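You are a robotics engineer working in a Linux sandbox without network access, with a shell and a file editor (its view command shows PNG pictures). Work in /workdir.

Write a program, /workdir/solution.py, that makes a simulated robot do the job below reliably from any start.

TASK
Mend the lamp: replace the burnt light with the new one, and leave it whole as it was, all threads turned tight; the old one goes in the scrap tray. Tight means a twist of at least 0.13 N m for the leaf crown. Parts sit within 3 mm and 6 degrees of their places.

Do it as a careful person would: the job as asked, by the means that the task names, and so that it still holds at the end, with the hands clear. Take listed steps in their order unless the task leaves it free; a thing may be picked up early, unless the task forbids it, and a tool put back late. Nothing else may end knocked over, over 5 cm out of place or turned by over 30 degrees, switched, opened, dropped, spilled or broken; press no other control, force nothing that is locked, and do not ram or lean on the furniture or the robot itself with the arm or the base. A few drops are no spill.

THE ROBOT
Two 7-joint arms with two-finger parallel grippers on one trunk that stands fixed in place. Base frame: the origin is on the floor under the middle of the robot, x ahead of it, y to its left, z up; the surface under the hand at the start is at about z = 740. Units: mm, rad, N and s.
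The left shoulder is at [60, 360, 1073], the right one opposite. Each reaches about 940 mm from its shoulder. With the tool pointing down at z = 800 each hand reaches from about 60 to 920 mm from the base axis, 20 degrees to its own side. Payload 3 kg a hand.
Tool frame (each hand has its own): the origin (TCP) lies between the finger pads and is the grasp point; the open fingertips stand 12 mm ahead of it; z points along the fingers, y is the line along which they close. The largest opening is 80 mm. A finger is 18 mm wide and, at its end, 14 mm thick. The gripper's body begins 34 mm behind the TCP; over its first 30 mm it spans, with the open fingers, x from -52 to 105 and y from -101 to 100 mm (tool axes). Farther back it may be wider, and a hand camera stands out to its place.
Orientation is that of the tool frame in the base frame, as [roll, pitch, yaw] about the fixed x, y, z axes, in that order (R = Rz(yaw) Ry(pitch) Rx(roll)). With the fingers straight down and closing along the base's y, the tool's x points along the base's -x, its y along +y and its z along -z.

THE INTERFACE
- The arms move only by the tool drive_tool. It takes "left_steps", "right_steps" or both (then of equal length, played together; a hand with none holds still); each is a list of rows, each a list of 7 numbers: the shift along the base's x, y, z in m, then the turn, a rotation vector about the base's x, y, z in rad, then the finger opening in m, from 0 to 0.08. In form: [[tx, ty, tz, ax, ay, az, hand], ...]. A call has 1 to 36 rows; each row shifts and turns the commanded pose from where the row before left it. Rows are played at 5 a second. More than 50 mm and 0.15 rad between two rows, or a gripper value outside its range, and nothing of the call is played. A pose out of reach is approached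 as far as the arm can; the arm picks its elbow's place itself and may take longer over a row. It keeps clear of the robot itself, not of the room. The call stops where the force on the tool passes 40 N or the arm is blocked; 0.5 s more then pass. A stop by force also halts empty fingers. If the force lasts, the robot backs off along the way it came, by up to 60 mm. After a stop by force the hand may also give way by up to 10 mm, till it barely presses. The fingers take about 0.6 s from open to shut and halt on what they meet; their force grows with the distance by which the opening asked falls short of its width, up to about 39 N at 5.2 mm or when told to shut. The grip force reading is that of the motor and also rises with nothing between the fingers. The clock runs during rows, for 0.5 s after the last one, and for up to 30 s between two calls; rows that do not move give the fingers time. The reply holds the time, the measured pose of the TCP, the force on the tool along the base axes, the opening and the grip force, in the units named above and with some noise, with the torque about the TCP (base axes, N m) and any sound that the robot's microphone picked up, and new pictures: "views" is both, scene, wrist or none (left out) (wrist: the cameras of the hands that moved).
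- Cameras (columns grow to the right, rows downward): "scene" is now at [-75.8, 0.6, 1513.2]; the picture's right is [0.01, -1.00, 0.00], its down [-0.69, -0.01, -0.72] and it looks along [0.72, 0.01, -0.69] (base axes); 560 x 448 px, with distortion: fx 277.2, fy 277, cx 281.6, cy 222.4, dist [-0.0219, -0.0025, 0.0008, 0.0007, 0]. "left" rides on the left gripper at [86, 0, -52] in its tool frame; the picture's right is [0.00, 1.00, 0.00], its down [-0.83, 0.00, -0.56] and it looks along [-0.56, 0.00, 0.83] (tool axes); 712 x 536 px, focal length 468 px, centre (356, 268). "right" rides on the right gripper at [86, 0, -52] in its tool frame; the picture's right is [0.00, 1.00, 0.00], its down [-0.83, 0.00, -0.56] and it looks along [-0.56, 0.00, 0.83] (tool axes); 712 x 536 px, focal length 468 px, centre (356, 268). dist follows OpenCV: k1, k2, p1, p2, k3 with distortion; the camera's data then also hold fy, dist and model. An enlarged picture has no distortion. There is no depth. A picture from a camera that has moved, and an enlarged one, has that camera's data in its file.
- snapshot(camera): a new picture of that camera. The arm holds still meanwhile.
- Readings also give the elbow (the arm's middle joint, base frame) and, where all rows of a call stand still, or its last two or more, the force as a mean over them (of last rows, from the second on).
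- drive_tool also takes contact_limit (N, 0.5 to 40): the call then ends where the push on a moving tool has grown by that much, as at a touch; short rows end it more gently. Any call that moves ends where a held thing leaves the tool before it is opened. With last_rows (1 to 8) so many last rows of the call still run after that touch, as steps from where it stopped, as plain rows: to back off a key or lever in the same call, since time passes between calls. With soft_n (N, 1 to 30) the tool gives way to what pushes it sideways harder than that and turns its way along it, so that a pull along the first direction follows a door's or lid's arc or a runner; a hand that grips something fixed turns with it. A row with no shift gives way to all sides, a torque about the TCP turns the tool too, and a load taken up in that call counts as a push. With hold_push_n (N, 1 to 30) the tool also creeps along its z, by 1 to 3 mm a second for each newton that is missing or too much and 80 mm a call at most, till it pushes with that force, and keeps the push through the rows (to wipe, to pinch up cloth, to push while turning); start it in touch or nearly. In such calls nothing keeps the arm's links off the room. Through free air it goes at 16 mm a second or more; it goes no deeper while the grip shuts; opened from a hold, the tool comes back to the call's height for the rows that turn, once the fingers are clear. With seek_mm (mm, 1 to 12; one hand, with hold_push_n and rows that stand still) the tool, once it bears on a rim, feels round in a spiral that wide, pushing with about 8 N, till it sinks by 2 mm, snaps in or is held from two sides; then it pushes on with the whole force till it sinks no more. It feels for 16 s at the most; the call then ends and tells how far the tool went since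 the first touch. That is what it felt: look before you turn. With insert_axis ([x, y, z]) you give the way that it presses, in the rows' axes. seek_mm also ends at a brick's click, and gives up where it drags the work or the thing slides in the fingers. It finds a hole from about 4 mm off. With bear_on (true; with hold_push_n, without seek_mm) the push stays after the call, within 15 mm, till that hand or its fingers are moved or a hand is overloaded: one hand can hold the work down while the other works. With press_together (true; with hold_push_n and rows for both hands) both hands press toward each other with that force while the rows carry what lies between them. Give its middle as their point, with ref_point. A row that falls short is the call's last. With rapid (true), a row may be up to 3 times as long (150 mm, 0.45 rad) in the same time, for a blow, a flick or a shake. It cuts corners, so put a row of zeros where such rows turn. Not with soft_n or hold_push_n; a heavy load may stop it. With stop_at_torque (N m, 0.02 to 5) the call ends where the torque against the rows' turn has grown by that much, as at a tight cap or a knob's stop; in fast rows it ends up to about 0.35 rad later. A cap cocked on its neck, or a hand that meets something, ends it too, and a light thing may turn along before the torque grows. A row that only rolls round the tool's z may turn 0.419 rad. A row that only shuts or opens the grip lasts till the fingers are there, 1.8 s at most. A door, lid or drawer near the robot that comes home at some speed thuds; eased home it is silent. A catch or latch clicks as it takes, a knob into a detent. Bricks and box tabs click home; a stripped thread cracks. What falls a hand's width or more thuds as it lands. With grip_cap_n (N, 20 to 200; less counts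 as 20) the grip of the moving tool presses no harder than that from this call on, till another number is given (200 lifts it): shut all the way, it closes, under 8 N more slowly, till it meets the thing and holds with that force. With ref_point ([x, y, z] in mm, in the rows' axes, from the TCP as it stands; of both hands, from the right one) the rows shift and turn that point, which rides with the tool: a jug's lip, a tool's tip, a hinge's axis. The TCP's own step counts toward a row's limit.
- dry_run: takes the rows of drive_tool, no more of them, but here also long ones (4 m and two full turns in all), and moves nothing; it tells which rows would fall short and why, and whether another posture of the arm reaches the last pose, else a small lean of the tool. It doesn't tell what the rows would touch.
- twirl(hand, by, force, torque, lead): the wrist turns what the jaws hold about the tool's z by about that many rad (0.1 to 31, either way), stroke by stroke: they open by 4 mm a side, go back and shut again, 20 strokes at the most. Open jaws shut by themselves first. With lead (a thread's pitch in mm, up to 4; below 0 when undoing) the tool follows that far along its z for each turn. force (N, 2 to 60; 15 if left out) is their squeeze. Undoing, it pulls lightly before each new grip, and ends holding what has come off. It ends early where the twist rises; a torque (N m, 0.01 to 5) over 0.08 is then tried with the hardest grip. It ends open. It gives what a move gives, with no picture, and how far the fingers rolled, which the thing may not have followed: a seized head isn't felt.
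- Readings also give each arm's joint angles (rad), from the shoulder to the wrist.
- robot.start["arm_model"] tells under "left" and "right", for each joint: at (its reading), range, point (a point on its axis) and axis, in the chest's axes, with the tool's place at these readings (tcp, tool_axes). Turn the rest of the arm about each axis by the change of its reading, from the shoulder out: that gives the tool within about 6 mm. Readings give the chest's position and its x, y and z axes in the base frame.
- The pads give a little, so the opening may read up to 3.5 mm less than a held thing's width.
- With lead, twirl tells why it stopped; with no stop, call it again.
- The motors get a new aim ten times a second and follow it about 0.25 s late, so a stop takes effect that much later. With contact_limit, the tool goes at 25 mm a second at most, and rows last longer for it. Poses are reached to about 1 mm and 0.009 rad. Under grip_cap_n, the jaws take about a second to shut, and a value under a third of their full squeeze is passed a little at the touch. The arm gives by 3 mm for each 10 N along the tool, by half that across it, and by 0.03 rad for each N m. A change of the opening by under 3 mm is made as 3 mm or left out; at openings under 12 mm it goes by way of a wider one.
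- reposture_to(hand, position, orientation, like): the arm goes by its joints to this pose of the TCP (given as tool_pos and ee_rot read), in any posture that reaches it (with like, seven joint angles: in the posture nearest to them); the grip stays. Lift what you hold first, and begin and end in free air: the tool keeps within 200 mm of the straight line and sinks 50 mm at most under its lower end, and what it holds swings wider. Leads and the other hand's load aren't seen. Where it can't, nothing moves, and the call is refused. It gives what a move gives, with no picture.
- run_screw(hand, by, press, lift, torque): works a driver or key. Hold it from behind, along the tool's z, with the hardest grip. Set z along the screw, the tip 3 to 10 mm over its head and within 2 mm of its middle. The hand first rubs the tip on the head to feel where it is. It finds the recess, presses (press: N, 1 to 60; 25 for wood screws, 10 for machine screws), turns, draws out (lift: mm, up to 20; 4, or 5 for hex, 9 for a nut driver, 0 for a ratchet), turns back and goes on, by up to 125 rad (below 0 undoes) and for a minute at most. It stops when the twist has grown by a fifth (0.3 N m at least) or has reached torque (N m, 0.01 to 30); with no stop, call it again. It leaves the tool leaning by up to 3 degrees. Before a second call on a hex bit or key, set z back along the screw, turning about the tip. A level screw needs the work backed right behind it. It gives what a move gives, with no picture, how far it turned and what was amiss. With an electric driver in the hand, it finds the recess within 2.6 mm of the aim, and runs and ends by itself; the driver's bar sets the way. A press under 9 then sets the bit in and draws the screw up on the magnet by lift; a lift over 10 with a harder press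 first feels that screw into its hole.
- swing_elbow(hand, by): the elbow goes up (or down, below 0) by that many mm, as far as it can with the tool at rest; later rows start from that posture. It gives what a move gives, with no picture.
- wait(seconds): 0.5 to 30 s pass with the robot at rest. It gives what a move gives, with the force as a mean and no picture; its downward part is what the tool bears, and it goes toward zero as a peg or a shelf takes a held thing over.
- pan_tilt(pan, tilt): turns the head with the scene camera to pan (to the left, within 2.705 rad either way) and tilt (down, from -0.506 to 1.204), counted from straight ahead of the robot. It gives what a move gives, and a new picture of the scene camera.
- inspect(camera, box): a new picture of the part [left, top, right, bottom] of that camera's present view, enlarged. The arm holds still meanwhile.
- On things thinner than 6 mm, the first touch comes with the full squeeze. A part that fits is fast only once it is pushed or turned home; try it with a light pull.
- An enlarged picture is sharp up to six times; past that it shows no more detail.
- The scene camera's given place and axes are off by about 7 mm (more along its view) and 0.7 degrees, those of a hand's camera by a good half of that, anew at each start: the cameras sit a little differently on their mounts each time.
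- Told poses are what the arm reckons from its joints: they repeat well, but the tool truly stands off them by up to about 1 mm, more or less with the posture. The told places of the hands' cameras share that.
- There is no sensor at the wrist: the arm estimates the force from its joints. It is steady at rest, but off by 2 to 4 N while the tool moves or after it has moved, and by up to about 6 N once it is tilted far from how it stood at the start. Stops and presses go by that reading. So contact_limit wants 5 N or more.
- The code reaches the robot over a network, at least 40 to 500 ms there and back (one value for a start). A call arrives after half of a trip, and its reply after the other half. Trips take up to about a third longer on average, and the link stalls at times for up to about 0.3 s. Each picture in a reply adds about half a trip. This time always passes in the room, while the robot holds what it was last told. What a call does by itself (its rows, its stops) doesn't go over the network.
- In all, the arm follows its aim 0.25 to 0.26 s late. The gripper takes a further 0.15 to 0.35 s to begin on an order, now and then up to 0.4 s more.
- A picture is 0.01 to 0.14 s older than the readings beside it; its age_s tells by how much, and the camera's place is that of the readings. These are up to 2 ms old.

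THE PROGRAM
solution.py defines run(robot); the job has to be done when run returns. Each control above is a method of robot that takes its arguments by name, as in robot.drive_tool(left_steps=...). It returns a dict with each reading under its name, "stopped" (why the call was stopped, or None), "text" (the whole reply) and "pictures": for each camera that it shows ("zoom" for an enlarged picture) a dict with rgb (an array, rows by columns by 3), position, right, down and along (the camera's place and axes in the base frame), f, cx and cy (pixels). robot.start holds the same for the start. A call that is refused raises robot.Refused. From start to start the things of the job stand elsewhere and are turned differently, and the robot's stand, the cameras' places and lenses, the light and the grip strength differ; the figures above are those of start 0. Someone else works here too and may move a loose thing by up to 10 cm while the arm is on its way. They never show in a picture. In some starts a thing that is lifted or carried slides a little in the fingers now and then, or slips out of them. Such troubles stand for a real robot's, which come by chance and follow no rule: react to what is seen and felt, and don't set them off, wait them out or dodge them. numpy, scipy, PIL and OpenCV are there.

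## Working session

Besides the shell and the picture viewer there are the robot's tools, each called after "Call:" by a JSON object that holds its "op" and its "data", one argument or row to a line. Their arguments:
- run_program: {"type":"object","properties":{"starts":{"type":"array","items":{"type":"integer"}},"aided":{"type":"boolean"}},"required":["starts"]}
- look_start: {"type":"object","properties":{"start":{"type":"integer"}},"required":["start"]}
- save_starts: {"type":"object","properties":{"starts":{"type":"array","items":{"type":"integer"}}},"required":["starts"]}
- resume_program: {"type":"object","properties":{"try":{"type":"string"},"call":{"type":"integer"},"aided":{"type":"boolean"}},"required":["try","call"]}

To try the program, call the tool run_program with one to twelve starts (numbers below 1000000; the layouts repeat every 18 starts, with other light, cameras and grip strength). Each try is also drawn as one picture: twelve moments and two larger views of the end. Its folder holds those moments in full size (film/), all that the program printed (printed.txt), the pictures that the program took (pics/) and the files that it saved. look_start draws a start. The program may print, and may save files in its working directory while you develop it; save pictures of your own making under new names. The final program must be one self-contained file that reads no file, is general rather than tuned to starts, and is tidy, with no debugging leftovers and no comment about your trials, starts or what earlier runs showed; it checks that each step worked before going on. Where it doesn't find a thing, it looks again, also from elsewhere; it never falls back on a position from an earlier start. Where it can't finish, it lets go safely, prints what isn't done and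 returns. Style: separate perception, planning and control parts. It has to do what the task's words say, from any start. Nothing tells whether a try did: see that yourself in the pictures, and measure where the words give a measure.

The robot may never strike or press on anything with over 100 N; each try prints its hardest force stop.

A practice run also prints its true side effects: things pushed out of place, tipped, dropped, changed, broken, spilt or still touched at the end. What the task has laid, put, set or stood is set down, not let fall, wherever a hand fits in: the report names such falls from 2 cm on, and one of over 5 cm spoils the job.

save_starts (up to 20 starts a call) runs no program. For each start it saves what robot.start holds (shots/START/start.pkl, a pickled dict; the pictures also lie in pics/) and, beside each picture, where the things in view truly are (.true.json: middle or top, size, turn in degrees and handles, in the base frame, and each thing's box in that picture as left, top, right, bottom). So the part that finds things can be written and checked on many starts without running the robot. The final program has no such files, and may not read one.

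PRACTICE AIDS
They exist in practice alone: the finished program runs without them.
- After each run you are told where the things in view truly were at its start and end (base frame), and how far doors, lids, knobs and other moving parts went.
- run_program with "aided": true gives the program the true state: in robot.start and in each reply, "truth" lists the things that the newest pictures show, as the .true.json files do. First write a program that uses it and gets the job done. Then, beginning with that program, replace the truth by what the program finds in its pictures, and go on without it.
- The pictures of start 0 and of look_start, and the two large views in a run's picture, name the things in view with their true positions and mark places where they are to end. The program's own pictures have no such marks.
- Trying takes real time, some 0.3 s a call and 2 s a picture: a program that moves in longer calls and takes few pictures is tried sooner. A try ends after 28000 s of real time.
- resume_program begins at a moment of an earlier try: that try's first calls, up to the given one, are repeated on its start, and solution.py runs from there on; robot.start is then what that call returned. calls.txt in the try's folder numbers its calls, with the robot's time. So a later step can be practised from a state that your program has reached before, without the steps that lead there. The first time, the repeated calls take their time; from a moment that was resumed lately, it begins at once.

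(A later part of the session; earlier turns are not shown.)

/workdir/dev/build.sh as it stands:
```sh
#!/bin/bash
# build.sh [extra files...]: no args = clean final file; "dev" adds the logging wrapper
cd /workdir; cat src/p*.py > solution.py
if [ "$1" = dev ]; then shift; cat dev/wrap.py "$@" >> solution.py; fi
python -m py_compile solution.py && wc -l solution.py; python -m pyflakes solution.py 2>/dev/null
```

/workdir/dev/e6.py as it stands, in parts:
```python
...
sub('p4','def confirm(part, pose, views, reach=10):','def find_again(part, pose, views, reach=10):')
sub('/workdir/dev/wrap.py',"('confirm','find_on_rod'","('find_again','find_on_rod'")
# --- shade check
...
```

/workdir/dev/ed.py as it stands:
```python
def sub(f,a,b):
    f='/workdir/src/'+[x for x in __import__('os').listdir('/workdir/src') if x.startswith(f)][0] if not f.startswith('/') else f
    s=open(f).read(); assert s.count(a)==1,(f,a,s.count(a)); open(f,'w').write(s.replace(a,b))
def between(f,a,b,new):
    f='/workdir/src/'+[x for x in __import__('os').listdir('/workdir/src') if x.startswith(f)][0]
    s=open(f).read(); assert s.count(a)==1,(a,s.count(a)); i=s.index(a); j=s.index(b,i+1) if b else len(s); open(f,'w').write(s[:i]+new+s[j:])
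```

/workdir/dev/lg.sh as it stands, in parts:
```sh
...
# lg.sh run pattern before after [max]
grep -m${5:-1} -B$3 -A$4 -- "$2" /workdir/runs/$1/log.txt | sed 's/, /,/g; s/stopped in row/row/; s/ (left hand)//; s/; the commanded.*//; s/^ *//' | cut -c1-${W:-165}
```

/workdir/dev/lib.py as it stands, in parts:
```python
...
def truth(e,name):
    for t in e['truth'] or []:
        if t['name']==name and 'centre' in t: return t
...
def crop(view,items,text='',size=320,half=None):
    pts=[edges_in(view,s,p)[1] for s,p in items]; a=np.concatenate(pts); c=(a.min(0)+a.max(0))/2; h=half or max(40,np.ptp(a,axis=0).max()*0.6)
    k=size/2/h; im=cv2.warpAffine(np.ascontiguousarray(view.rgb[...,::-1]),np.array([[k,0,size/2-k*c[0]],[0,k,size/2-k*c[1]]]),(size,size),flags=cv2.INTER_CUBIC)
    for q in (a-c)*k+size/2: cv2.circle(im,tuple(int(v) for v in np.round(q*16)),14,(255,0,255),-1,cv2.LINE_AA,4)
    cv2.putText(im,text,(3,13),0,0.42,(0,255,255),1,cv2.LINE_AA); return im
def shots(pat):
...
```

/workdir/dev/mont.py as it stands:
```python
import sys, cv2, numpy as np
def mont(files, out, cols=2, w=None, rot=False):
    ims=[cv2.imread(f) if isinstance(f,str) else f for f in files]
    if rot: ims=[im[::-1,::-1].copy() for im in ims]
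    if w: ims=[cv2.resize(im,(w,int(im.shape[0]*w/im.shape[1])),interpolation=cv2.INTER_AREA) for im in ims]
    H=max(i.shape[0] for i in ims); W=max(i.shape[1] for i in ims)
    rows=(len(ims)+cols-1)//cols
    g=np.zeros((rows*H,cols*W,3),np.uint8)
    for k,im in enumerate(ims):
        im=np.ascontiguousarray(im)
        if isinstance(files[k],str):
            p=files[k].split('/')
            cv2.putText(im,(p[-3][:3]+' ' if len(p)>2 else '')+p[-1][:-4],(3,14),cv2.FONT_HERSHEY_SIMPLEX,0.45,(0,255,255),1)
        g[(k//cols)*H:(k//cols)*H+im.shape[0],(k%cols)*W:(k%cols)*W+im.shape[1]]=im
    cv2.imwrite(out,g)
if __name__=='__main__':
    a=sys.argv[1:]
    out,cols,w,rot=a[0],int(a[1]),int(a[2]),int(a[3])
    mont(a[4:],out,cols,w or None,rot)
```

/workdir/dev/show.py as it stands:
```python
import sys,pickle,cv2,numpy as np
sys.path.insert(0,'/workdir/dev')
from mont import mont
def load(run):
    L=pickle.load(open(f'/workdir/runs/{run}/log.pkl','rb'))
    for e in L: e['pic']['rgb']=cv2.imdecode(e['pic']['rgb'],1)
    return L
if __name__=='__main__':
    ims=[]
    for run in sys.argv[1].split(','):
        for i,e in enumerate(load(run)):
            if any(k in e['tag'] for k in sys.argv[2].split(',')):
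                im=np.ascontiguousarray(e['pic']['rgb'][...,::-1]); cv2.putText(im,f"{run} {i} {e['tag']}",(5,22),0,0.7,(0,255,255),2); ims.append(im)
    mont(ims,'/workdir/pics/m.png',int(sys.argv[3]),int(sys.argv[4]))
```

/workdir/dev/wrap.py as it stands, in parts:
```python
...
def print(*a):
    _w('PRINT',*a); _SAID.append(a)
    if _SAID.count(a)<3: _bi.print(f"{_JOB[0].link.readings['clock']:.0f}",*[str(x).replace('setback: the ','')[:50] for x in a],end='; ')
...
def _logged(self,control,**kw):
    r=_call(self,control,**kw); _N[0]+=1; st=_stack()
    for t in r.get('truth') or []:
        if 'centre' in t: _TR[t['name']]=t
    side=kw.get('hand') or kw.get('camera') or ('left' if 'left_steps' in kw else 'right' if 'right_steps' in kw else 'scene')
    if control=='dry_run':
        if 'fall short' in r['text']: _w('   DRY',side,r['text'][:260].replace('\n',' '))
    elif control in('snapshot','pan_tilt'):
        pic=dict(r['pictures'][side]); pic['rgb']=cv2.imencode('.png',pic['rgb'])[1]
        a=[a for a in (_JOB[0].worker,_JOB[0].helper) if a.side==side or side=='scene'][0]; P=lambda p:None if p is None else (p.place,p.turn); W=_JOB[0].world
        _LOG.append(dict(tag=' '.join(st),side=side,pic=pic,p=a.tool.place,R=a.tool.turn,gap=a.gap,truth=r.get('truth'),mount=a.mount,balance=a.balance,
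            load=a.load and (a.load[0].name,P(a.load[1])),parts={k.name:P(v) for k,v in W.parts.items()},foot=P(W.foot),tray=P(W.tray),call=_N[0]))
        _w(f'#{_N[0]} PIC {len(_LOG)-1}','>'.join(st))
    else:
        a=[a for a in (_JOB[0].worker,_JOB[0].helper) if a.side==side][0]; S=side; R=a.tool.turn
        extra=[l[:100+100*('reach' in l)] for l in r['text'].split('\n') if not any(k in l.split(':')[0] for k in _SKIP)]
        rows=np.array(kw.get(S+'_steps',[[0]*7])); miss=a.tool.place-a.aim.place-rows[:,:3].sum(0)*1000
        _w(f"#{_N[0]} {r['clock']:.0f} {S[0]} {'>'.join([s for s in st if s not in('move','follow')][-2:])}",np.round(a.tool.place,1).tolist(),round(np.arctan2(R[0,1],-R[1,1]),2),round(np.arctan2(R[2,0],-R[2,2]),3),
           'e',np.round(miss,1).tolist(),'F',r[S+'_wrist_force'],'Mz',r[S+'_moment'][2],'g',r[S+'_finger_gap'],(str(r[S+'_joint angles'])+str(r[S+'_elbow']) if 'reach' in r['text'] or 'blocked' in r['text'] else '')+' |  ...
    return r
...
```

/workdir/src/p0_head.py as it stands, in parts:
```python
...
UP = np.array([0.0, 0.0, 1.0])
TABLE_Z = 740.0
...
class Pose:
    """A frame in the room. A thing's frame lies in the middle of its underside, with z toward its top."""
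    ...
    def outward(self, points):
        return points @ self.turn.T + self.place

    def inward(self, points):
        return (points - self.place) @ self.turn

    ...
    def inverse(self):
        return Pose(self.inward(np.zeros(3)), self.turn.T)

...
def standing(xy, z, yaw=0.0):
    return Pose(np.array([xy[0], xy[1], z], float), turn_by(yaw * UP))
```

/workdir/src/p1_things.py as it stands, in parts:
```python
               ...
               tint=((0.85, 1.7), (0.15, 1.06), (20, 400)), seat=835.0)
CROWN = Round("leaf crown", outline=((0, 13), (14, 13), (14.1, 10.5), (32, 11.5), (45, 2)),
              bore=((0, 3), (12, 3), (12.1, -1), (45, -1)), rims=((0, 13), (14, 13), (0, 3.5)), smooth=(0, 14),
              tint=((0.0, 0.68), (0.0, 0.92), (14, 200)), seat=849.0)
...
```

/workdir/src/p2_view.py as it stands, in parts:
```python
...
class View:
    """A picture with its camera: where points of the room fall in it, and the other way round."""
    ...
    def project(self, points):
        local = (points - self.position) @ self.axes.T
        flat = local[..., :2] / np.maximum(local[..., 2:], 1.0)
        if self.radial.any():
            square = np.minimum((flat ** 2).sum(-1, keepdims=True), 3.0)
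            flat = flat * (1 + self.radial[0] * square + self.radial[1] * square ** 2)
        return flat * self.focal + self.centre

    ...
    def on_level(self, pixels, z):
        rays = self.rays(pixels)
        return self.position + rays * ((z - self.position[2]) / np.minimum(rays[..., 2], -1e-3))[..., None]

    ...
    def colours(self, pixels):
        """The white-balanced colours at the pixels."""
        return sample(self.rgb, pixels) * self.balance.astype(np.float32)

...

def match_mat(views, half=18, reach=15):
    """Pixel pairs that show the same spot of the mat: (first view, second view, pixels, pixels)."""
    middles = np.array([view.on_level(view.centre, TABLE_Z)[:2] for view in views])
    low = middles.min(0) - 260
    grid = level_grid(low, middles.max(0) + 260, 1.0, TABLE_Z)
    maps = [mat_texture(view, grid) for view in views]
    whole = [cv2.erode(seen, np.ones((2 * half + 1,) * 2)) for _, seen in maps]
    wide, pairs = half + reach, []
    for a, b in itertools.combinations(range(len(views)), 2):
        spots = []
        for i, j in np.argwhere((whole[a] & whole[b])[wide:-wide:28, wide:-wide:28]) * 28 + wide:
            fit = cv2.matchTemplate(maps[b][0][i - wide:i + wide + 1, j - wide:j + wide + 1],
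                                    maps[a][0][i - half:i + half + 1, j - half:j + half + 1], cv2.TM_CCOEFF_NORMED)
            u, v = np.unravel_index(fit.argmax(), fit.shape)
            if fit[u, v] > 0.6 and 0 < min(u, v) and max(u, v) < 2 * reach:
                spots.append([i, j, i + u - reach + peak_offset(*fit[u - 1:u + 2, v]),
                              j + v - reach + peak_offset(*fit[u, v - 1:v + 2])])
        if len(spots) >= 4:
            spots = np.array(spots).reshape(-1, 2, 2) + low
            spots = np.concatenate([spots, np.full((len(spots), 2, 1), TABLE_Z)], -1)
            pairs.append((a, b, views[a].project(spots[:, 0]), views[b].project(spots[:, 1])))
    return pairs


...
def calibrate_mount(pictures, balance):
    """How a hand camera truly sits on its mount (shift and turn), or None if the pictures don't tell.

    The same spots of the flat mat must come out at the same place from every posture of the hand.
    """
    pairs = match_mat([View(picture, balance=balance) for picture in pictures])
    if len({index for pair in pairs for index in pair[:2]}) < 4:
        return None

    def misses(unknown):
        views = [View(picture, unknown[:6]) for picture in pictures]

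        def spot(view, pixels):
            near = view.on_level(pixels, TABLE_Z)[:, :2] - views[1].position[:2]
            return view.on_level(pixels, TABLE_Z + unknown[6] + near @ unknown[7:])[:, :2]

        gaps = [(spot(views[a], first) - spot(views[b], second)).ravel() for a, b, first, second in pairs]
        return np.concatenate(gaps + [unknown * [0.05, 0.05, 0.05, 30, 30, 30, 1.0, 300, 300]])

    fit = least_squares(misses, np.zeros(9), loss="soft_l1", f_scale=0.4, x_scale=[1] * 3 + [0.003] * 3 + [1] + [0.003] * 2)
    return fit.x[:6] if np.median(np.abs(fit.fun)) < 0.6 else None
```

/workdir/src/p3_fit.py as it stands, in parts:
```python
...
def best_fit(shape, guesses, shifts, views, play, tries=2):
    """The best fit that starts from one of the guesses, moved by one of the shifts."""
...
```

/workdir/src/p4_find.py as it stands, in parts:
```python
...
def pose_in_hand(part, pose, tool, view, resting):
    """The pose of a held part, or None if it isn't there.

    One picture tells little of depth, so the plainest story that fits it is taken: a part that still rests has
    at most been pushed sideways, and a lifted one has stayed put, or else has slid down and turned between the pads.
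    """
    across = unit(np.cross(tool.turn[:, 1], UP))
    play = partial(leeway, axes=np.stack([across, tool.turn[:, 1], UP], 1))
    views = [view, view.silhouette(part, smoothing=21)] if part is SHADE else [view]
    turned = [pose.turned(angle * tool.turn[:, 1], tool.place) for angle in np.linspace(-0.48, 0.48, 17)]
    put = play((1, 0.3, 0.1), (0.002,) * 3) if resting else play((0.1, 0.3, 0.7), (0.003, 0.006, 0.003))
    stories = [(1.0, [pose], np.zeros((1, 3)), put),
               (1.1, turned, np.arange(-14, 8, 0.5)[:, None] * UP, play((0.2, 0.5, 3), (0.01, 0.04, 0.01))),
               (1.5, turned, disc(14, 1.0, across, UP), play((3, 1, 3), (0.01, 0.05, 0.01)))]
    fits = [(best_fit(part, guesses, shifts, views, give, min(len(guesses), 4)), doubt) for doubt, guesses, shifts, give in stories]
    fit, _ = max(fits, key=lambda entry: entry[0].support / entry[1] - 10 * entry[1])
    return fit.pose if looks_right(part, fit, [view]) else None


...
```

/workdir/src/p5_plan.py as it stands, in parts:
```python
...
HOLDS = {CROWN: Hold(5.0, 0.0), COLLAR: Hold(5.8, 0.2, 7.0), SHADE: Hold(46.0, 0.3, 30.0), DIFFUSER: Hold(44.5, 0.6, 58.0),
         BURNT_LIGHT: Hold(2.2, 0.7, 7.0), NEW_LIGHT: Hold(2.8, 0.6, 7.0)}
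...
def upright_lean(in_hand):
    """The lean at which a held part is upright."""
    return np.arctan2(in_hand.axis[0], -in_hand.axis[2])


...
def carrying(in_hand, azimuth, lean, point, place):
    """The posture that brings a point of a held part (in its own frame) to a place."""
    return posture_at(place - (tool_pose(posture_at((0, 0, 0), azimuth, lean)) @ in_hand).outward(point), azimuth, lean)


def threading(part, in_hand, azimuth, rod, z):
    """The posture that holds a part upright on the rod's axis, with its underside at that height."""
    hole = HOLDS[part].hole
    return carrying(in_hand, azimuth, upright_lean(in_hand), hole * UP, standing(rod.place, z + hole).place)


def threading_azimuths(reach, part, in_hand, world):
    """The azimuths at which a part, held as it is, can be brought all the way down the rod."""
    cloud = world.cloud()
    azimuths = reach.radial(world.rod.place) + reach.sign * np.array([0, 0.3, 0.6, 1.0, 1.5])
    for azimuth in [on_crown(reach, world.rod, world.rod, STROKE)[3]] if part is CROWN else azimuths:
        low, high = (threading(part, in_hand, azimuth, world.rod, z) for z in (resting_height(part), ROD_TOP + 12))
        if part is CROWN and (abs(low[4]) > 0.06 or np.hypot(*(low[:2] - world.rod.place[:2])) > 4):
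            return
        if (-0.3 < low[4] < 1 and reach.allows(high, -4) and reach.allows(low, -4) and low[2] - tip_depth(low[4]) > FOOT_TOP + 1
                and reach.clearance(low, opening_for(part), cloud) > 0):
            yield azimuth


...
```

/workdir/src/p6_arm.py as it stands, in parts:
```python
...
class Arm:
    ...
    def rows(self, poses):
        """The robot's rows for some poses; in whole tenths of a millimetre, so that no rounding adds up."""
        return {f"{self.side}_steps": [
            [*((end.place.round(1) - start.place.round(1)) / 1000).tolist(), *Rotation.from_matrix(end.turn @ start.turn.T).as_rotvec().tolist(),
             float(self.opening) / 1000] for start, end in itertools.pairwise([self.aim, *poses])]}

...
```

```bash
cd /workdir/dev && cat > e8.py <<'E'
from ed import *
sub('p1','''outline=((0, 13), (14, 13), (14.1, 10.5), (32, 11.5), (45, 2)),''','''outline=((0, 12.9), (13.6, 12.9), (14, 10.5), (32, 11.5), (45, 2)),''')
sub('p1','''rims=((0, 13), (14, 13), (0, 3.5)), smooth=(0, 14),''','''rims=((0, 12.9), (13.6, 12.9), (0, 3.5)), smooth=(0, 13),''')
sub('p4','''    fits = [(best_fit(part, guesses, shifts, views, give, min(len(guesses), 4)), doubt) for doubt, guesses, shifts, give in stories]
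    fit, _ = max(fits, key=lambda entry: entry[0].support / entry[1] - 10 * entry[1])
''','''    fits = [(best_fit(part, guesses, shifts, views, give, min(len(guesses), 4)), doubt) for doubt, guesses, shifts, give in stories]
    fit, _ = max(fits, key=lambda entry: entry[0].support / entry[1] - 10 * entry[1])
''')
sub('p4','''               (1.1, turned,''','''               (1.8 if resting else 1.1, turned,''')
sub('p4','''               (1.5, turned,''','''               (1.8 if resting else 1.5, turned,''')
sub('p5','''    hole = HOLDS[part].hole
    return carrying(in_hand, azimuth, upright_lean(in_hand), hole * UP''','''    hole, lean = HOLDS[part].hole, 0.0 if part is CROWN else upright_lean(in_hand)
    return carrying(in_hand, azimuth, lean, hole * UP''')
sub('p5','if part is CROWN and (abs(low[4]) > 0.06 or','if part is CROWN and (abs(upright_lean(in_hand)) > 0.06 or')
sub('/workdir/dev/wrap.py',"""(str(r[S+'_joint angles'])+str(r[S+'_elbow']) if 'reach' in r['text'] or 'blocked' in r['text'] else '')+' | '.join(extra).replace('the force on the tool changed by as much as was asked','TOUCH')[:300])""","""' | '.join(extra).replace('the force on the tool changed by as much as was asked','TOUCH')[:300],'Q',r[S+'_joint angles'],r[S+'_elbow'])""")
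E
python e8.py; cd ..; sed -i "s/s\/^ \*\/\/'/s\/^ *\/\/; '\"\${Q:-s\/ Q \\\\[.*\/\/}\"/" dev/lg.sh; cat dev/lg.sh; dev/build.sh dev; cat > dev/t_x.py <<'E'
from lib import *
out=[]
for run in sorted(glob.glob('runs/013*')):
  ih=None
  for e in shots(run[5:]):
    if not e['load']: ih=None
    elif e['load'][0] is CROWN:
        ih=ih or e['load'][1]; p=pose_in_hand(CROWN,e['tool']@ih,e['tool'],e['view'],'pick' in e['tag']); t=truth(e,CROWN.name)
        if p: ih=e['tool'].inverse()@p
        out.append(p and '%.1f/%.1f/%d'%(p.place[2]-t['foot_top_z'][0],np.degrees(p.tilt),t['tilt']))
  print(run[5:],*out[:9]); out=[]
E
python dev/t_x.py
```

```text
#!/bin/bash
# lg.sh run pattern before after [max]
grep -m${5:-1} -B$3 -A$4 -- "$2" /workdir/runs/$1/log.txt | sed 's/, /,/g; s/stopped in row/row/; s/ (left hand)//; s/; the commanded.*//; s/^ *//; '"${Q:-s/ Q \[.*//}" | cut -c1-${W:-165}
1816 solution.py
013_start10 0.9/0.5/0 1.8/2.1/3 1.0/0.2/0 1.4/1.4/2
013_start11 0.1/0.5/0 0.2/0.3/1 0.4/0.3/0 -0.2/0.1/0
013_start12 0.7/0.3/0 1.2/0.5/1 1.1/0.3/0 2.1/1.4/2
013_start13 0.2/0.2/0 0.2/0.9/1 -0.3/0.2/0 0.0/1.1/1
013_start14 1.1/0.4/0 1.0/0.1/1 0.9/0.2/0 0.9/0.3/0
013_start15 -0.8/0.0/0 -0.7/0.2/0 -0.1/0.4/1 -0.5/0.3/1
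013_start16 1.0/0.1/0 0.5/0.4/1
013_start17 0.3/0.2/0 0.4/0.5/1 0.1/0.1/0 -0.3/0.3/0
013_start18 -0.3/0.4/0 0.2/0.2/1 0.3/0.2/0 0.3/0.1/0
013_start21 3.3/1.7/0 4.2/1.4/3 3.8/0.2/1 4.1/1.8/3 3.5/1.1/0 3.2/1.9/2 3.5/2.3/4 3.0/6.9/5 3.3/0.9/1
013_start8 4.2/16.4/0 11.7/15.4/19 1.1/0.9/0 2.2/3.4/4 3.7/0.5/0 5.5/0.6/3 4.8/0.5/3 2.1/0.5/0 3.4/0.6/2
013_start9 2.0/0.5/0 1.6/0.4/0 0.6/0.3/0 0.8/0.2/0 1.2/0.7/1 1.1/0.8/1 1.0/0.8/1
```

```bash
cd /workdir; cat > dev/t_x.py <<'E'
from lib import *
for run in sorted(glob.glob('runs/013*')):
  for e in shots(run[5:]):
    if e['load'] and e['load'][0] is CROWN:
        p=e['tool']@e['load'][1]; t=truth(e,CROWN.name); print(run[5:],p.place[2]-t['foot_top_z'][0],np.degrees(p.tilt).round(1),e['load'][1].place); break
E
python dev/t_x.py; W=135 dev/lg.sh 013_start21 'unscrew>screw' 3 38 | grep -v "ease\|SEE"
```

```text
013_start10 -2.2981560672036494 0.3 [ 0.01 -0.   20.1 ]
013_start11 0.20955557509194023 0.3 [-0.07  0.   16.59]
013_start12 -0.9175445097628199 0.3 [-0.39  0.   15.82]
013_start13 -1.531760961177497 0.3 [ 0.15 -0.   17.53]
013_start14 0.03463041119539412 0.2 [ 0.48  0.   16.37]
013_start15 -1.1240404648278854 0.0 [-0.24 -0.   19.32]
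013_start16 0.3321276051517543 0.2 [-0.03  0.   15.77]
013_start17 -0.5577085441329928 0.2 [-0.32  0.   18.06]
013_start18 -0.5889428398184009 0.3 [-0.51 -0.   19.29]
013_start21 0.04875881339148691 0.2 [ 0.44  0.   17.75]
013_start8 17.6381446863237 0.7 [-0.7  -0.   14.05]
013_start9 -0.2473334317263607 0.2 [-0.04  0.   19.45]
#34 46 l unscrew>close_in [784.6,9.6,916.2] -0.45 -0.002 e [-0.4,0.3,0.2] F [1.2,1.6,1.4] Mz -0.11 g 44.0 
#35 49 l close_in>feel [785.3,9.7,866.3] -0.45 -0.002 e [0.3,0.4,0.3] F [-0.4,2.5,1.6] Mz 0.09 g 44.0 
#36 50 l grasp>set_opening [785.4,9.9,866.3] -0.45 -0.002 e [0.4,0.6,0.3] F [-0.3,3.3,1.3] Mz 0.1 g 26.6 
#37 54 l unscrew>screw [785.5,9.4,867.3] -2.12 0.002 e [0.5,0.1,0.6] F [-4.3,4.4,1.8] Mz -0.01 g 26.6 
#38 55 l unscrew>tug [785.6,9.2,867.4] -2.13 0.0 e [0.6,-0.1,-3.9] F [-0.8,1.8,-8.2] Mz 0.01 g 26.6 
#39 56 l unscrew>tug [785.7,9.2,867.4] -2.13 -0.002 e [0.7,-0.1,0.1] F [-3.6,3.6,-2.5] Mz 0.01 g 26.6 
#42 62 l unscrew>screw [785.5,9.5,867.6] -0.45 -0.003 e [0.5,0.2,0.2] F [-0.6,2.2,0.3] Mz -0.03 g 43.5 
#43 64 l grasp>set_opening [785.6,10.0,867.3] -0.45 -0.003 e [0.6,0.7,-0.1] F [-1.3,3.3,0.7] Mz -0.01 g 26.2 
#44 67 l unscrew>screw [785.6,9.9,868.0] -2.13 0.002 e [0.6,0.6,-0.1] F [-1.3,0.7,0.8] Mz -0.05 g 26.2 
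#45 68 l unscrew>tug [785.6,9.9,868.0] -2.13 0.002 e [0.6,0.6,-4.0] F [-1.6,0.7,-9.2] Mz 0.02 g 26.2 
#46 69 l unscrew>tug [785.6,10.0,868.0] -2.13 0.002 e [0.6,0.7,0.0] F [-3.0,1.5,0.4] Mz 0.01 g 26.2 
#49 74 l unscrew>screw [784.6,9.7,867.9] -0.45 0.0 e [-0.4,0.4,-0.1] F [-0.1,1.6,0.5] Mz -0.09 g 44.2 
#50 76 l grasp>set_opening [785.6,10.4,868.7] -0.45 0.002 e [0.6,1.1,0.7] F [-4.9,4.9,2.3] Mz -0.09 g 26.0 
#51 79 l unscrew>screw [784.6,10.0,869.4] -2.13 0.003 e [-0.4,0.7,0.7] F [-6.4,4.8,1.7] Mz -0.07 g 26.0 
#52 80 l unscrew>tug [785.0,10.1,869.5] -2.13 0.005 e [-0.0,0.8,-3.9] F [-1.8,3.5,-9.3] Mz -0.07 g 26.0 
#53 81 l unscrew>tug [785.3,9.5,869.1] -2.13 0.003 e [0.3,0.2,-0.3] F [-2.3,2.9,-2.7] Mz -0.12 g 26.0 
#56 87 l unscrew>screw [785.3,9.2,869.5] -0.45 0.002 e [0.3,-0.1,0.4] F [-1.0,1.9,1.1] Mz -0.04 g 44.0 
#57 88 l grasp>set_opening [785.2,10.3,869.1] -0.45 0.002 e [0.2,1.0,0.0] F [-2.5,5.8,1.4] Mz -0.06 g 26.5 
#58 92 l unscrew>screw [785.4,10.1,869.8] -2.13 0.002 e [0.4,0.8,0.0] F [-1.9,2.8,2.3] Mz -0.06 g 26.5 
#59 93 l unscrew>tug [785.5,10.1,869.9] -2.13 0.002 e [0.5,0.8,-3.9] F [-1.5,2.2,-7.8] Mz -0.03 g 26.5 
#60 94 l unscrew>tug [785.4,10.1,869.9] -2.13 0.002 e [0.4,0.8,0.1] F [1.6,1.4,1.8] Mz -0.08 g 26.5 
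#63 99 l unscrew>screw [784.4,8.9,869.6] -0.46 -0.005 e [-0.6,-0.4,-0.3] F [-0.6,1.7,0.2] Mz -0.02 g 44.4 
#64 101 l grasp>set_opening [785.4,10.1,870.5] -0.44 -0.003 e [0.4,0.8,0.6] F [-4.4,5.6,2.9] Mz -0.08 g 26.7 
#65 104 l unscrew>screw [785.5,9.6,871.0] -2.13 0.002 e [0.5,0.3,0.4] F [3.6,0.9,1.4] Mz -0.01 g 26.7 
#66 106 l unscrew>tug [785.4,9.7,871.0] -2.12 0.002 e [0.4,0.4,-4.0] F [2.0,0.5,-4.9] Mz -0.02 g 26.7 
#67 106 l unscrew>tug [785.3,9.8,871.0] -2.12 0.002 e [0.3,0.5,0.0] F [2.0,0.5,0.7] Mz -0.01 g 26.7 
#70 112 l unscrew>screw [784.7,9.6,871.1] -0.46 -0.002 e [-0.3,0.3,0.1] F [-0.8,3.0,1.1] Mz -0.09 g 43.7 
#71 113 l grasp>set_opening [784.9,10.3,871.0] -0.44 -0.002 e [-0.1,1.0,0.0] F [-2.6,6.3,0.8] Mz -0.1 g 26.7 
#72 117 l unscrew>screw [785.2,9.9,871.9] -2.12 -0.005 e [0.2,0.6,0.2] F [1.5,1.6,-0.7] Mz -0.07 g 26.7 
#73 118 l unscrew>tug [785.0,9.5,875.8] -2.13 -0.005 e [-0.0,0.2,-0.1] F [-1.2,2.4,-0.6] Mz -0.15 g 26.7 
#74 119 l carry>lift [785.0,9.7,876.8] -2.13 -0.005 e [-0.2,0.1,0.0] F [-0.5,3.0,-0.2] Mz -0.12 g 26.7 
#75 120 l lift>feel [784.8,9.6,889.8] -2.13 -0.005 e [-0.4,-0.0,0.0] F [-0.2,2.3,-0.6] Mz -0.1 g 26.7 
```

```bash
cd /workdir; cat > dev/t_x.py <<'E'
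from lib import *
ims=[]; _bf=best_fit
def best_fit(*a):
    f=_bf(*a); F.append(f); return f
for run in ('013_start21','013_start10','013_start9'):
  n=0
  for e in shots(run):
    if e['load'] and e['load'][0] is CROWN and (n==0 or 'pick' in e['tag']):
        n+=1; F=[]; p=e['tool']@e['load'][1]; t=truth(e,CROWN.name); p=standing(p.place,t['foot_top_z'][0]); pose_in_hand(CROWN,p,e['tool'],e['view'],n>1)
        print(run,e['i'],e['mount'][:3],*[(e['tool'].inward(f.pose.place)-e['tool'].inward(p.place),round(np.degrees(f.pose.tilt)),round(f.support)) for f in F])
        ims.append(crop(e['view'],[(CROWN,p)],f"{run} {e['i']} true",400,110))
mont(ims,'pics/m.png',3)
E
python dev/t_x.py
```

```text
013_start21 10 [ 5.34  2.99 13.09]
013_start21 72 [ 5.34  2.99 13.09]
013_start10 10 [-1.82 -1.63 -1.89]
013_start10 53 [-1.82 -1.63 -1.89]
013_start9 10 [ 3.86 -1.98  0.75]
013_start9 57 [ 3.86 -1.98  0.75]
```

View /workdir/pics/m.png

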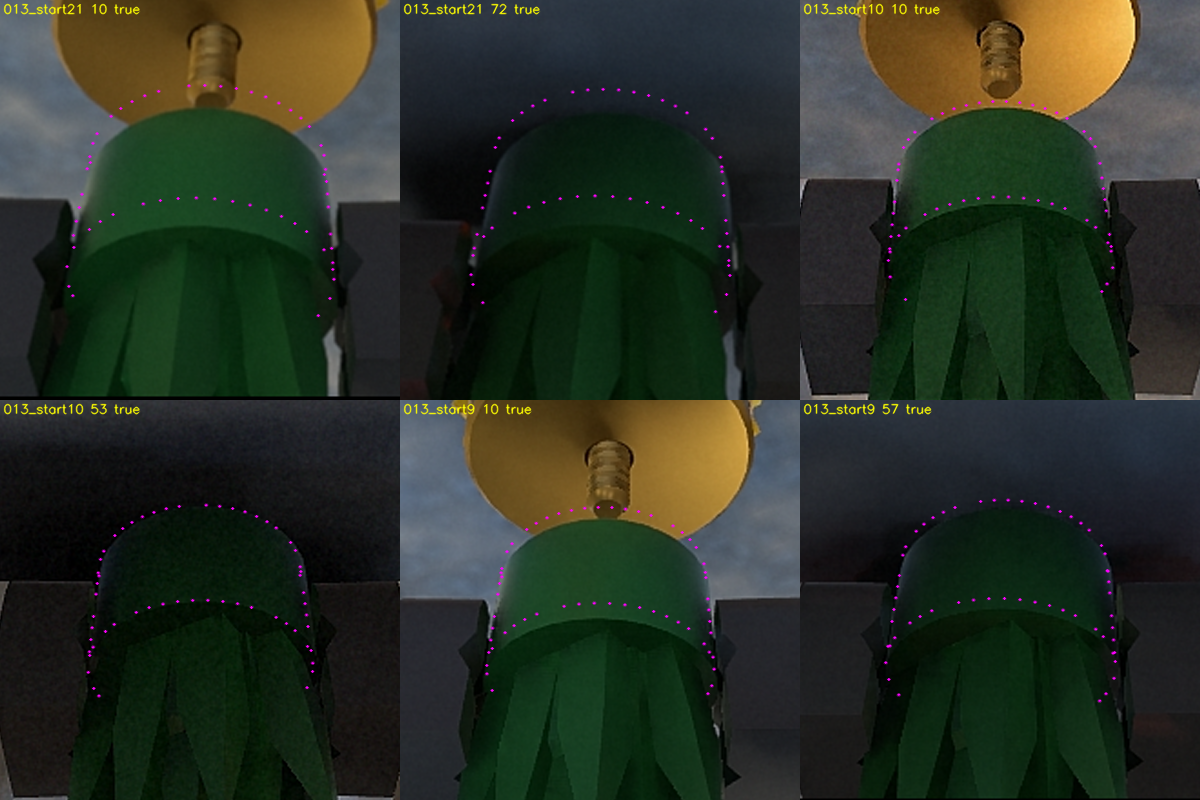

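```bash
cd /workdir; cat > dev/t_x.py <<'E'
from lib import *
ims=[]
for run in sorted(glob.glob('runs/013*')):
    L=load(run[5:]); e=next(shots(run[5:])); x=L[5]; v=View(x['pic'],e['mount'],e['balance']); T=Pose(x['p'],x['R']); row=[]
    for s in(-1,1):
        P=np.array([[9,s*40,12],[9,s*54,12],[9,s*40,0],[-9,s*40,12]],float); px=v.project(T.outward(P)); c=px[0]+[s*20,10]; k=2; n=200
        im=cv2.warpAffine(cv2.convertScaleAbs(v.rgb[...,::-1],alpha=1.8),np.array([[k,0,n/2-k*c[0]],[0,k,n/2-k*c[1]]]),(n,n),flags=cv2.INTER_CUBIC)
        for q in (px-c)*k+n/2: cv2.circle(im,tuple(int(a) for a in q.round()),2,(255,0,255),-1)
        row.append(im)
    im=np.hstack(row); cv2.putText(im,run[9:]+str(e['mount'][:3].round(1)),(3,13),0,.45,(0,255,255)); ims.append(im)
mont(ims,'pics/m.png',4)
E
python dev/t_x.py
```

```text
(no output)
```

View /workdir/pics/m.png

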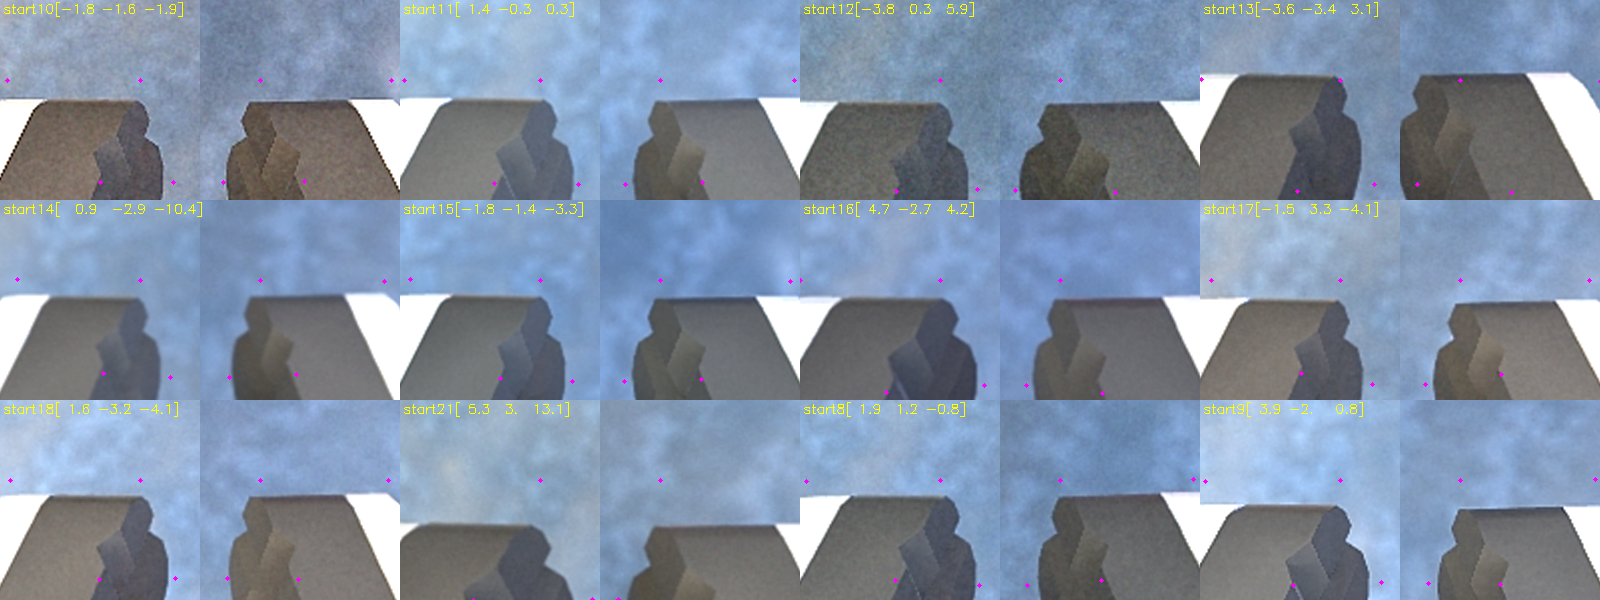

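```bash
cd /workdir; cat > dev/t_x.py <<'E'
from lib import *
for run in sorted(glob.glob('runs/013*')):
    L=load(run[5:]); e=next(shots(run[5:])); D=[]; rows=[]
    for x in L[1:8]:
        T=Pose(x['p'],x['R']); v=View(x['pic'],e['mount'],e['balance']); t=T.inverse()@v.told; D.append([*t.place,1000*Rotation.from_matrix(t.turn).as_euler('zxy')[2]])
        r=[]
        for s in(-1,1):
            px=v.project(T.outward(np.array([[9,s*y,12] for y in np.arange(42,49,.5)],float))); st=np.arange(-25,35,.5)
            c=v.colours(px[:,None]+st[:,None]*[0,1]).mean(0); g=np.linalg.norm(c[2:]-c[:-2],axis=1); r.append(st[1:-1][g.argmax()])
        rows.append(r)
    print(run[9:],np.mean(D,0),np.std(D,0).max().round(1),np.median(rows,0),x['pic']['f'],x['pic']['cx'],x['pic']['cy'],e['mount'][:3],e['mount'][3:]*1000)
E
python dev/t_x.py
```

```text
start10 [  86.36   -0.02  -53.07 -597.43] 1.0 [10.  10.5] 467.7 356.0 268.0 [-1.82 -1.63 -1.89] [ 0.08 -5.83  2.86]
start11 [  86.41    0.1   -53.04 -597.71] 0.4 [10. 10.] 467.7 356.0 268.0 [ 1.35 -0.33  0.33] [ 5.35 -5.55  3.5 ]
start12 [  86.42    0.1   -53.06 -597.49] 0.6 [12. 12.] 467.7 356.0 268.0 [-3.8   0.31  5.9 ] [ 1.2   4.83 -3.17]
start13 [  86.42    0.14  -52.65 -597.73] 1.5 [-2.5 -3.5] 467.7 356.0 268.0 [-3.56 -3.38  3.13] [-5.72  3.02  6.84]
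start14 [  85.69   -0.1   -51.6  -596.48] 1.3 [8.5 7.5] 467.7 356.0 268.0 [  0.93  -2.86 -10.41] [-2.76  6.11  0.64]
start15 [  86.45    0.09  -53.05 -597.94] 0.9 [7.5 7.5] 467.7 356.0 268.0 [-1.81 -1.42 -3.33] [2.32 0.54 9.13]
start16 [  86.37    0.08  -53.05 -597.07] 0.5 [9. 9.] 467.7 356.0 268.0 [ 4.74 -2.71  4.19] [-2.63  3.28 -1.66]
start17 [  86.46    0.16  -53.04 -596.91] 1.4 [12.  12.5] 467.7 356.0 268.0 [-1.5   3.34 -4.13] [-4.11  1.25  3.18]
start18 [  86.54   -0.05  -52.95 -597.42] 0.7 [7. 7.] 467.7 356.0 268.0 [ 1.56 -3.16 -4.14] [13.07 -6.27  2.28]
start21 [  86.34    0.04  -53.01 -598.01] 0.7 [22. 22.] 467.7 356.0 268.0 [ 5.34  2.99 13.09] [-5.62  4.69  3.4 ]
start8 [  86.4     0.16  -53.   -597.24] 0.3 [9. 8.] 467.7 356.0 268.0 [ 1.93  1.23 -0.79] [ 0.09 -1.01 -7.76]
start9 [  86.41    0.1   -52.96 -598.8 ] 1.9 [10.  11.5] 467.7 356.0 268.0 [ 3.86 -1.98  0.75] [ 7.23 -0.32 -4.6 ]
```

```bash
cd /workdir; cat > dev/t_cal2.py <<'E'
from lib import *
def finger(L,mount,bal):
    rows=[]
    for x in L[1:6]:
        T=Pose(x['p'],x['R']); v=View(x['pic'],mount,bal)
        for s in(-1,1):
            px=v.project(T.outward(np.array([[9,s*y,12] for y in np.arange(42,49,.5)],float))); st=np.arange(-25,35,.5)
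            c=v.colours(px[:,None]+st[:,None]*[0,1]).mean(0); g=np.linalg.norm(c[2:]-c[:-2],axis=1); rows.append(st[1:-1][g.argmax()])
    return np.median(rows)
_ls=least_squares
def least_squares(*a,**k):
    global FIT; FIT=_ls(*a,**k); return FIT
import lib,json; lib.least_squares=least_squares
for run in sorted(glob.glob('runs/013*')):
    L=load(run[5:]); e=next(shots(run[5:])); P=[x['pic'] for x in L[1:6]]
    p0=json.load(open(run+'/pics/000_left.json')); p0['rgb']=cv2.imread(run+'/pics/000_left.png')[...,::-1].copy(); out=[]
    for pics in([p0]+P,P):
        m=calibrate_mount(pics,e['balance']); out+=[finger(L,m,e['balance']),m[:3],FIT.x[6].round(1),len(FIT.fun),np.median(abs(FIT.fun)).round(2),'|']
    print(run[9:],*out)
E
python dev/t_cal2.py; grep -h -m3 "pose_in_hand" runs/013_start13/log.txt | cut -c1-140; grep -h "set_down>feel" runs/013_start{13,21,8}/log.txt | cut -c1-60 | awk 'NR%3==0'
```

```text
start10 10.5 [-1.82 -1.63 -1.89] 0.2 1549 0.14 | 10.5 [-1.6  -1.66 -1.97] -0.1 879 0.14 |
start11 10.0 [ 1.35 -0.33  0.33] 0.1 1509 0.11 | 9.5 [ 1.3  -0.36  0.37] 0.3 875 0.1 |
start12 12.0 [-3.8   0.31  5.9 ] 0.3 1323 0.14 | 10.5 [-3.84 -0.06  5.95] 0.3 869 0.13 |
start13 8.0 [-2.3  -3.    0.24] 0.0 1279 0.19 | 8.25 [-2.28 -2.95  0.12] -0.2 771 0.15 |
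start14 8.25 [  0.93  -2.86 -10.41] 0.7 1299 0.19 | 7.0 [  0.56  -3.22 -10.18] 0.7 849 0.2 |
start15 7.75 [-1.81 -1.42 -3.33] 0.3 1577 0.14 | 9.25 [-1.75 -0.98 -3.36] 0.4 895 0.11 |
start16 9.0 [ 4.74 -2.71  4.19] 0.3 1379 0.1 | 10.25 [ 4.76 -2.39  4.16] 0.4 757 0.1 |
start17 10.75 [-1.5   3.34 -4.13] 0.7 1491 0.14 | 11.75 [-1.25  3.55 -4.3 ] 0.8 955 0.14 |
start18 7.0 [ 1.56 -3.16 -4.14] -0.2 1529 0.16 | 6.0 [ 1.46 -3.48 -4.09] -0.3 797 0.17 |
start21 22.0 [ 5.34  2.99 13.09] 2.2 1301 0.3 | 16.0 [ 5.66  1.46 13.22] 1.0 813 0.25 |
start8 8.25 [ 1.93  1.23 -0.79] -0.7 1233 0.19 | 8.25 [ 1.81  1.26 -0.87] -0.9 901 0.15 |
start9 10.0 [ 3.86 -1.98  0.75] 0.7 1679 0.2 | 9.75 [ 3.83 -2.09  0.67] 0.4 943 0.19 |
     SEE pose_in_hand leaf crown [635.1, 159.7, 874.1] tilt 0.7  ERR [-0.1, -0.5] z 874.0 tilt 0 ag [0.52] 0.3s
     SEE pose_in_hand leaf crown [561.3, 308.0, 780.2] tilt 0.3  ERR [0.4, -1.0] z 780.0 tilt 1 ag [0.56] 0.2s
     SEE pose_in_hand brass collar [635.3, 159.9, 835.0] tilt 0.2  ERR [0.3, -1.1] z 835.0 tilt 0 ag [0.65] 0.4s
#121 199 l set_down>feel [681.4, 332.1, 759.4] -0.05 0.19 e 
#144 235 l set_down>feel [632.4, -75.0, 800.1] -0.65 0.311 e
#212 351 l set_down>feel [505.4, 19.0, 761.2] 0.75 0.731 e [
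#84 135 l set_down>feel [658.2, 116.1, 758.8] -0.38 0.047 e 
#127 193 l set_down>feel [633.2, 237.0, 799.8] -0.21 0.309 e
#150 224 l set_down>feel [560.3, 45.7, 798.8] -0.56 0.593 e 
#256 391 l set_down>feel [561.7, -122.7, 759.9] -0.76 0.689 
#280 425 r set_down>feel [758.3, -231.7, 761.4] 0.18 0.714 e
#109 160 l set_down>feel [560.3, 308.0, 759.6] -0.1 0.188 e 
#134 195 l set_down>feel [728.4, 308.1, 799.9] -0.08 0.323 e
#197 298 l set_down>feel [597.7, -70.2, 760.9] 1.53 0.728 e 
#313 463 l set_down>feel [513.4, 44.8, 763.7] -0.6 0.076 e [
```

```bash
cd /workdir/dev && python - <<'E'
from ed import *
sub('p2','def match_mat(views, half=18, reach=15):','def match_mat(views, reach, half=18):')
between('p2','''    pairs = match_mat([View(picture, balance=balance) for picture in pictures])''','''    def misses(unknown):''','')
sub('p2','    def misses(unknown):','    def misses(unknown, pairs):')
between('p2','''    fit = least_squares(misses''',None,'''    unknown = np.zeros(9)       # the mount, and the mat's height and slope
    for reach in (30, 8):
        pairs = match_mat([View(picture, unknown[:6], balance) for picture in pictures], reach)
        if len({index for pair in pairs for index in pair[:2]}) < 4:
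            return None
        fit = least_squares(misses, unknown, loss="cauchy" if reach < 10 else "soft_l1", f_scale=0.4,
                            x_scale=[1] * 3 + [0.003] * 3 + [1] + [0.003] * 2, args=(pairs,))
        unknown = fit.x
    return unknown[:6] if np.median(np.abs(fit.fun)) < 0.6 else None
''')
E
cd ..; time python dev/t_cal2.py
```

```text
start10 10.5 [-1.8  -1.67 -1.88] 0.1 1563 0.14 | 10.75 [-1.59 -1.6  -1.96] -0.1 909 0.14 |
start11 9.5 [ 1.38 -0.37  0.33] 0.1 1457 0.1 | 9.5 [ 1.29 -0.37  0.36] 0.3 863 0.1 |
start12 12.0 [-3.83  0.32  5.93] 0.3 1323 0.14 | 10.5 [-3.85 -0.07  5.94] 0.2 837 0.12 |
start13 8.0 [-2.2  -2.97  0.29] -0.0 1261 0.19 | 8.25 [-2.21 -2.9   0.16] -0.3 731 0.15 |
start14 8.75 [  0.86  -2.81 -10.45] 0.7 1703 0.19 | 5.75 [  0.51  -3.49 -10.03] 0.6 1075 0.18 |
start15 7.5 [-1.81 -1.47 -3.36] 0.3 1635 0.13 | 9.0 [-1.69 -1.   -3.37] 0.4 965 0.11 |
start16 9.5 [ 4.72 -2.65  4.17] 0.3 1375 0.09 | 10.5 [ 4.74 -2.35  4.15] 0.4 765 0.1 |
start17 11.0 [-1.5   3.38 -4.15] 0.7 1589 0.14 | 12.0 [-1.31  3.62 -4.34] 0.8 1009 0.13 |
start18 7.0 [ 1.63 -3.1  -4.13] -0.2 1671 0.14 | 6.0 [ 1.48 -3.4  -4.04] -0.3 861 0.14 |
start21 23.0 [ 5.3   3.16 13.05] 2.1 1193 0.27 | 15.0 [ 5.76  1.27 13.26] 0.9 679 0.24 |
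start8 8.25 [ 2.    1.26 -0.84] -0.7 1231 0.17 | 8.5 [ 1.87  1.3  -0.89] -0.9 929 0.15 |
start9 10.25 [ 3.96 -1.93  0.74] 0.7 1687 0.18 | 9.25 [ 3.94 -2.2   0.7 ] 0.4 959 0.18 |
real	0m39.563s
user	0m39.255s
sys	0m1.176s
```

```bash
cd /workdir; cat > dev/t_cal3.py <<'E'
from lib import *
import json
exec(open('dev/t_cal2.py').read().split('_ls=')[0])
for run in ['runs/013_start%d'%s for s in (21,18,12,8,9,14,11)]:
    L=load(run[5:]); e=[e for e in shots(run[5:]) if e['side']=='left'][0]; P=[x['pic'] for x in L[1:6]]
    p0=json.load(open(run+'/pics/000_left.json')); p0['rgb']=cv2.imread(run+'/pics/000_left.png')[...,::-1].copy(); pictures=[p0]+P
    pairs = match_mat([View(p,e['mount'],e['balance']) for p in pictures], 10)
    def misses(u,free,each=False):
        views=[View(dict(p,f=p['f']*(1+u[9]),dist=(u[10],1e-12)),u[:6]) for p in pictures]
        def spot(view, pixels):
            near = view.on_level(pixels, TABLE_Z)[:, :2] - views[1].position[:2]
            return view.on_level(pixels, TABLE_Z + u[6] + near @ u[7:9])[:, :2]
        gaps=[(spot(views[a], f) - spot(views[b], s)) for a, b, f, s in pairs]
        if each: return [(p[0],p[1],len(g),g.mean(0).round(1).tolist(),g.std(0).max().round(1).item()) for p,g in zip(pairs,gaps)]
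        return np.concatenate([g.ravel() for g in gaps]+[u*([0.05]*3+[30]*3+[1,300,300]+free)])
    out=[]
    for free in([1e6,1e6],[1,1e6],[1,1]):
        f=least_squares(misses,np.zeros(11),loss='soft_l1',f_scale=.4,x_scale=[1]*3+[.003]*3+[1]+[.003]*4,args=(free,)); out+=[f.x[:3],f.x[6].round(1),f.x[9:]*100,np.median(abs(f.fun)).round(2),'|']
        if '21' in run and free[0]>1: print(misses(f.x,free,True),[p['age_s'] for p in pictures])
    print(run[9:],*out)
E
python dev/t_cal3.py; W=120 dev/lg.sh 013_start21 'calibrate>travel' 0 0 5
```

```text
[(0, 1, 51, [0.5, -0.1], 0.1), (0, 2, 19, [-0.1, 0.1], 0.1), (0, 3, 53, [0.4, 0.2], 0.2), (0, 4, 111, [-0.1, -0.2], 0.3), (0, 5, 26, [0.4, -0.0], 0.3), (1, 2, 20, [-0.8, 0.3], 0.3), (1, 3, 16, [-0.1, 0.1], 0.1), (1, 4, 48, [-0.6, -0.1], 0.3), (1, 5, 30, [-0.3, -0.3], 0.3), (2, 3, 58, [0.5, 0.3], 0.3), (2, 4, 8, [-0.0, -0.3], 0.2), (2, 5, 62, [0.5, -0.3], 0.4), (3, 4, 38, [-0.4, -0.3], 0.2), (3, 5, 39, [-0.2, -0.4], 0.3), (4, 5, 16, [0.5, 0.0], 0.3)] [0.037, 0.046, 0.024, 0.024, 0.025, 0.022]
start21 [ 5.21  3.03 13.06] 2.2 [-0.  0.] 0.28 | [ 4.99  3.15 14.58] 2.2 [-0.48 -0.  ] 0.28 | [ 4.99  3.14 14.59] 2.2 [-0.48 -0.02] 0.28 |
start18 [ 1.61 -3.11 -4.16] -0.2 [0. 0.] 0.14 | [ 1.61 -3.11 -4.17] -0.2 [0. 0.] 0.14 | [ 1.63 -3.08 -4.2 ] -0.2 [-0.01  0.09] 0.14 |
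start12 [-3.81  0.28  5.92] 0.3 [-0.  0.] 0.14 | [-3.85  0.36  6.9 ] 0.3 [-0.3  0. ] 0.13 | [-3.84  0.4   6.72] 0.3 [-0.27  0.11] 0.13 |
start8 [ 1.97  1.27 -0.79] -0.7 [0. 0.] 0.18 | [ 1.96  1.21 -1.34] -0.8 [0.17 0.  ] 0.17 | [ 1.96  1.22 -1.4 ] -0.8 [0.18 0.03] 0.17 |
start9 [ 3.92 -2.    0.79] 0.7 [-0. -0.] 0.2 | [ 3.69 -2.04  2.04] 0.7 [-0.38 -0.  ] 0.19 | [ 3.6  -2.12  2.  ] 0.7 [-0.3 -0.3] 0.19 |
start14 [  0.82  -2.8  -10.52] 0.8 [0. 0.] 0.2 | [  0.84  -2.81 -10.7 ] 0.8 [0.05 0.  ] 0.2 | [  0.85  -2.79 -10.75] 0.8 [0.05 0.07] 0.19 |
start11 [ 1.36 -0.35  0.33] 0.1 [0. 0.] 0.1 | [ 1.37 -0.39  0.09] 0.1 [0.07 0.  ] 0.1 | [ 1.38 -0.39  0.08] 0.1 [0.07 0.01] 0.11 |
#7 14 l calibrate>travel [690.4,62.9,999.8] 2.7 -0.002 e [-0.1,-0.0,-0.2] F [-0.6,2.1,1.1] Mz -0.03 g 79.9 
--
#10 18 l calibrate>travel [690.3,63.3,1000.3] 1.13 -0.002 e [-0.2,0.4,0.3] F [-0.4,2.2,1.1] Mz -0.1 g 79.9 
--
#13 21 l calibrate>travel [690.7,63.3,1000.8] -0.44 0.0 e [0.2,0.4,0.8] F [0.5,0.8,2.0] Mz 0.18 g 79.9 
--
#16 24 l calibrate>travel [737.4,162.5,979.9] -0.34 0.616 e [0.0,0.1,-0.1] F [-0.3,1.6,0.9] Mz 0.03 g 79.9 
--
#19 26 l calibrate>travel [643.9,-37.1,979.7] -0.34 0.616 e [0.3,-0.5,-0.3] F [0.2,0.5,1.7] Mz 0.13 g 79.9 
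```

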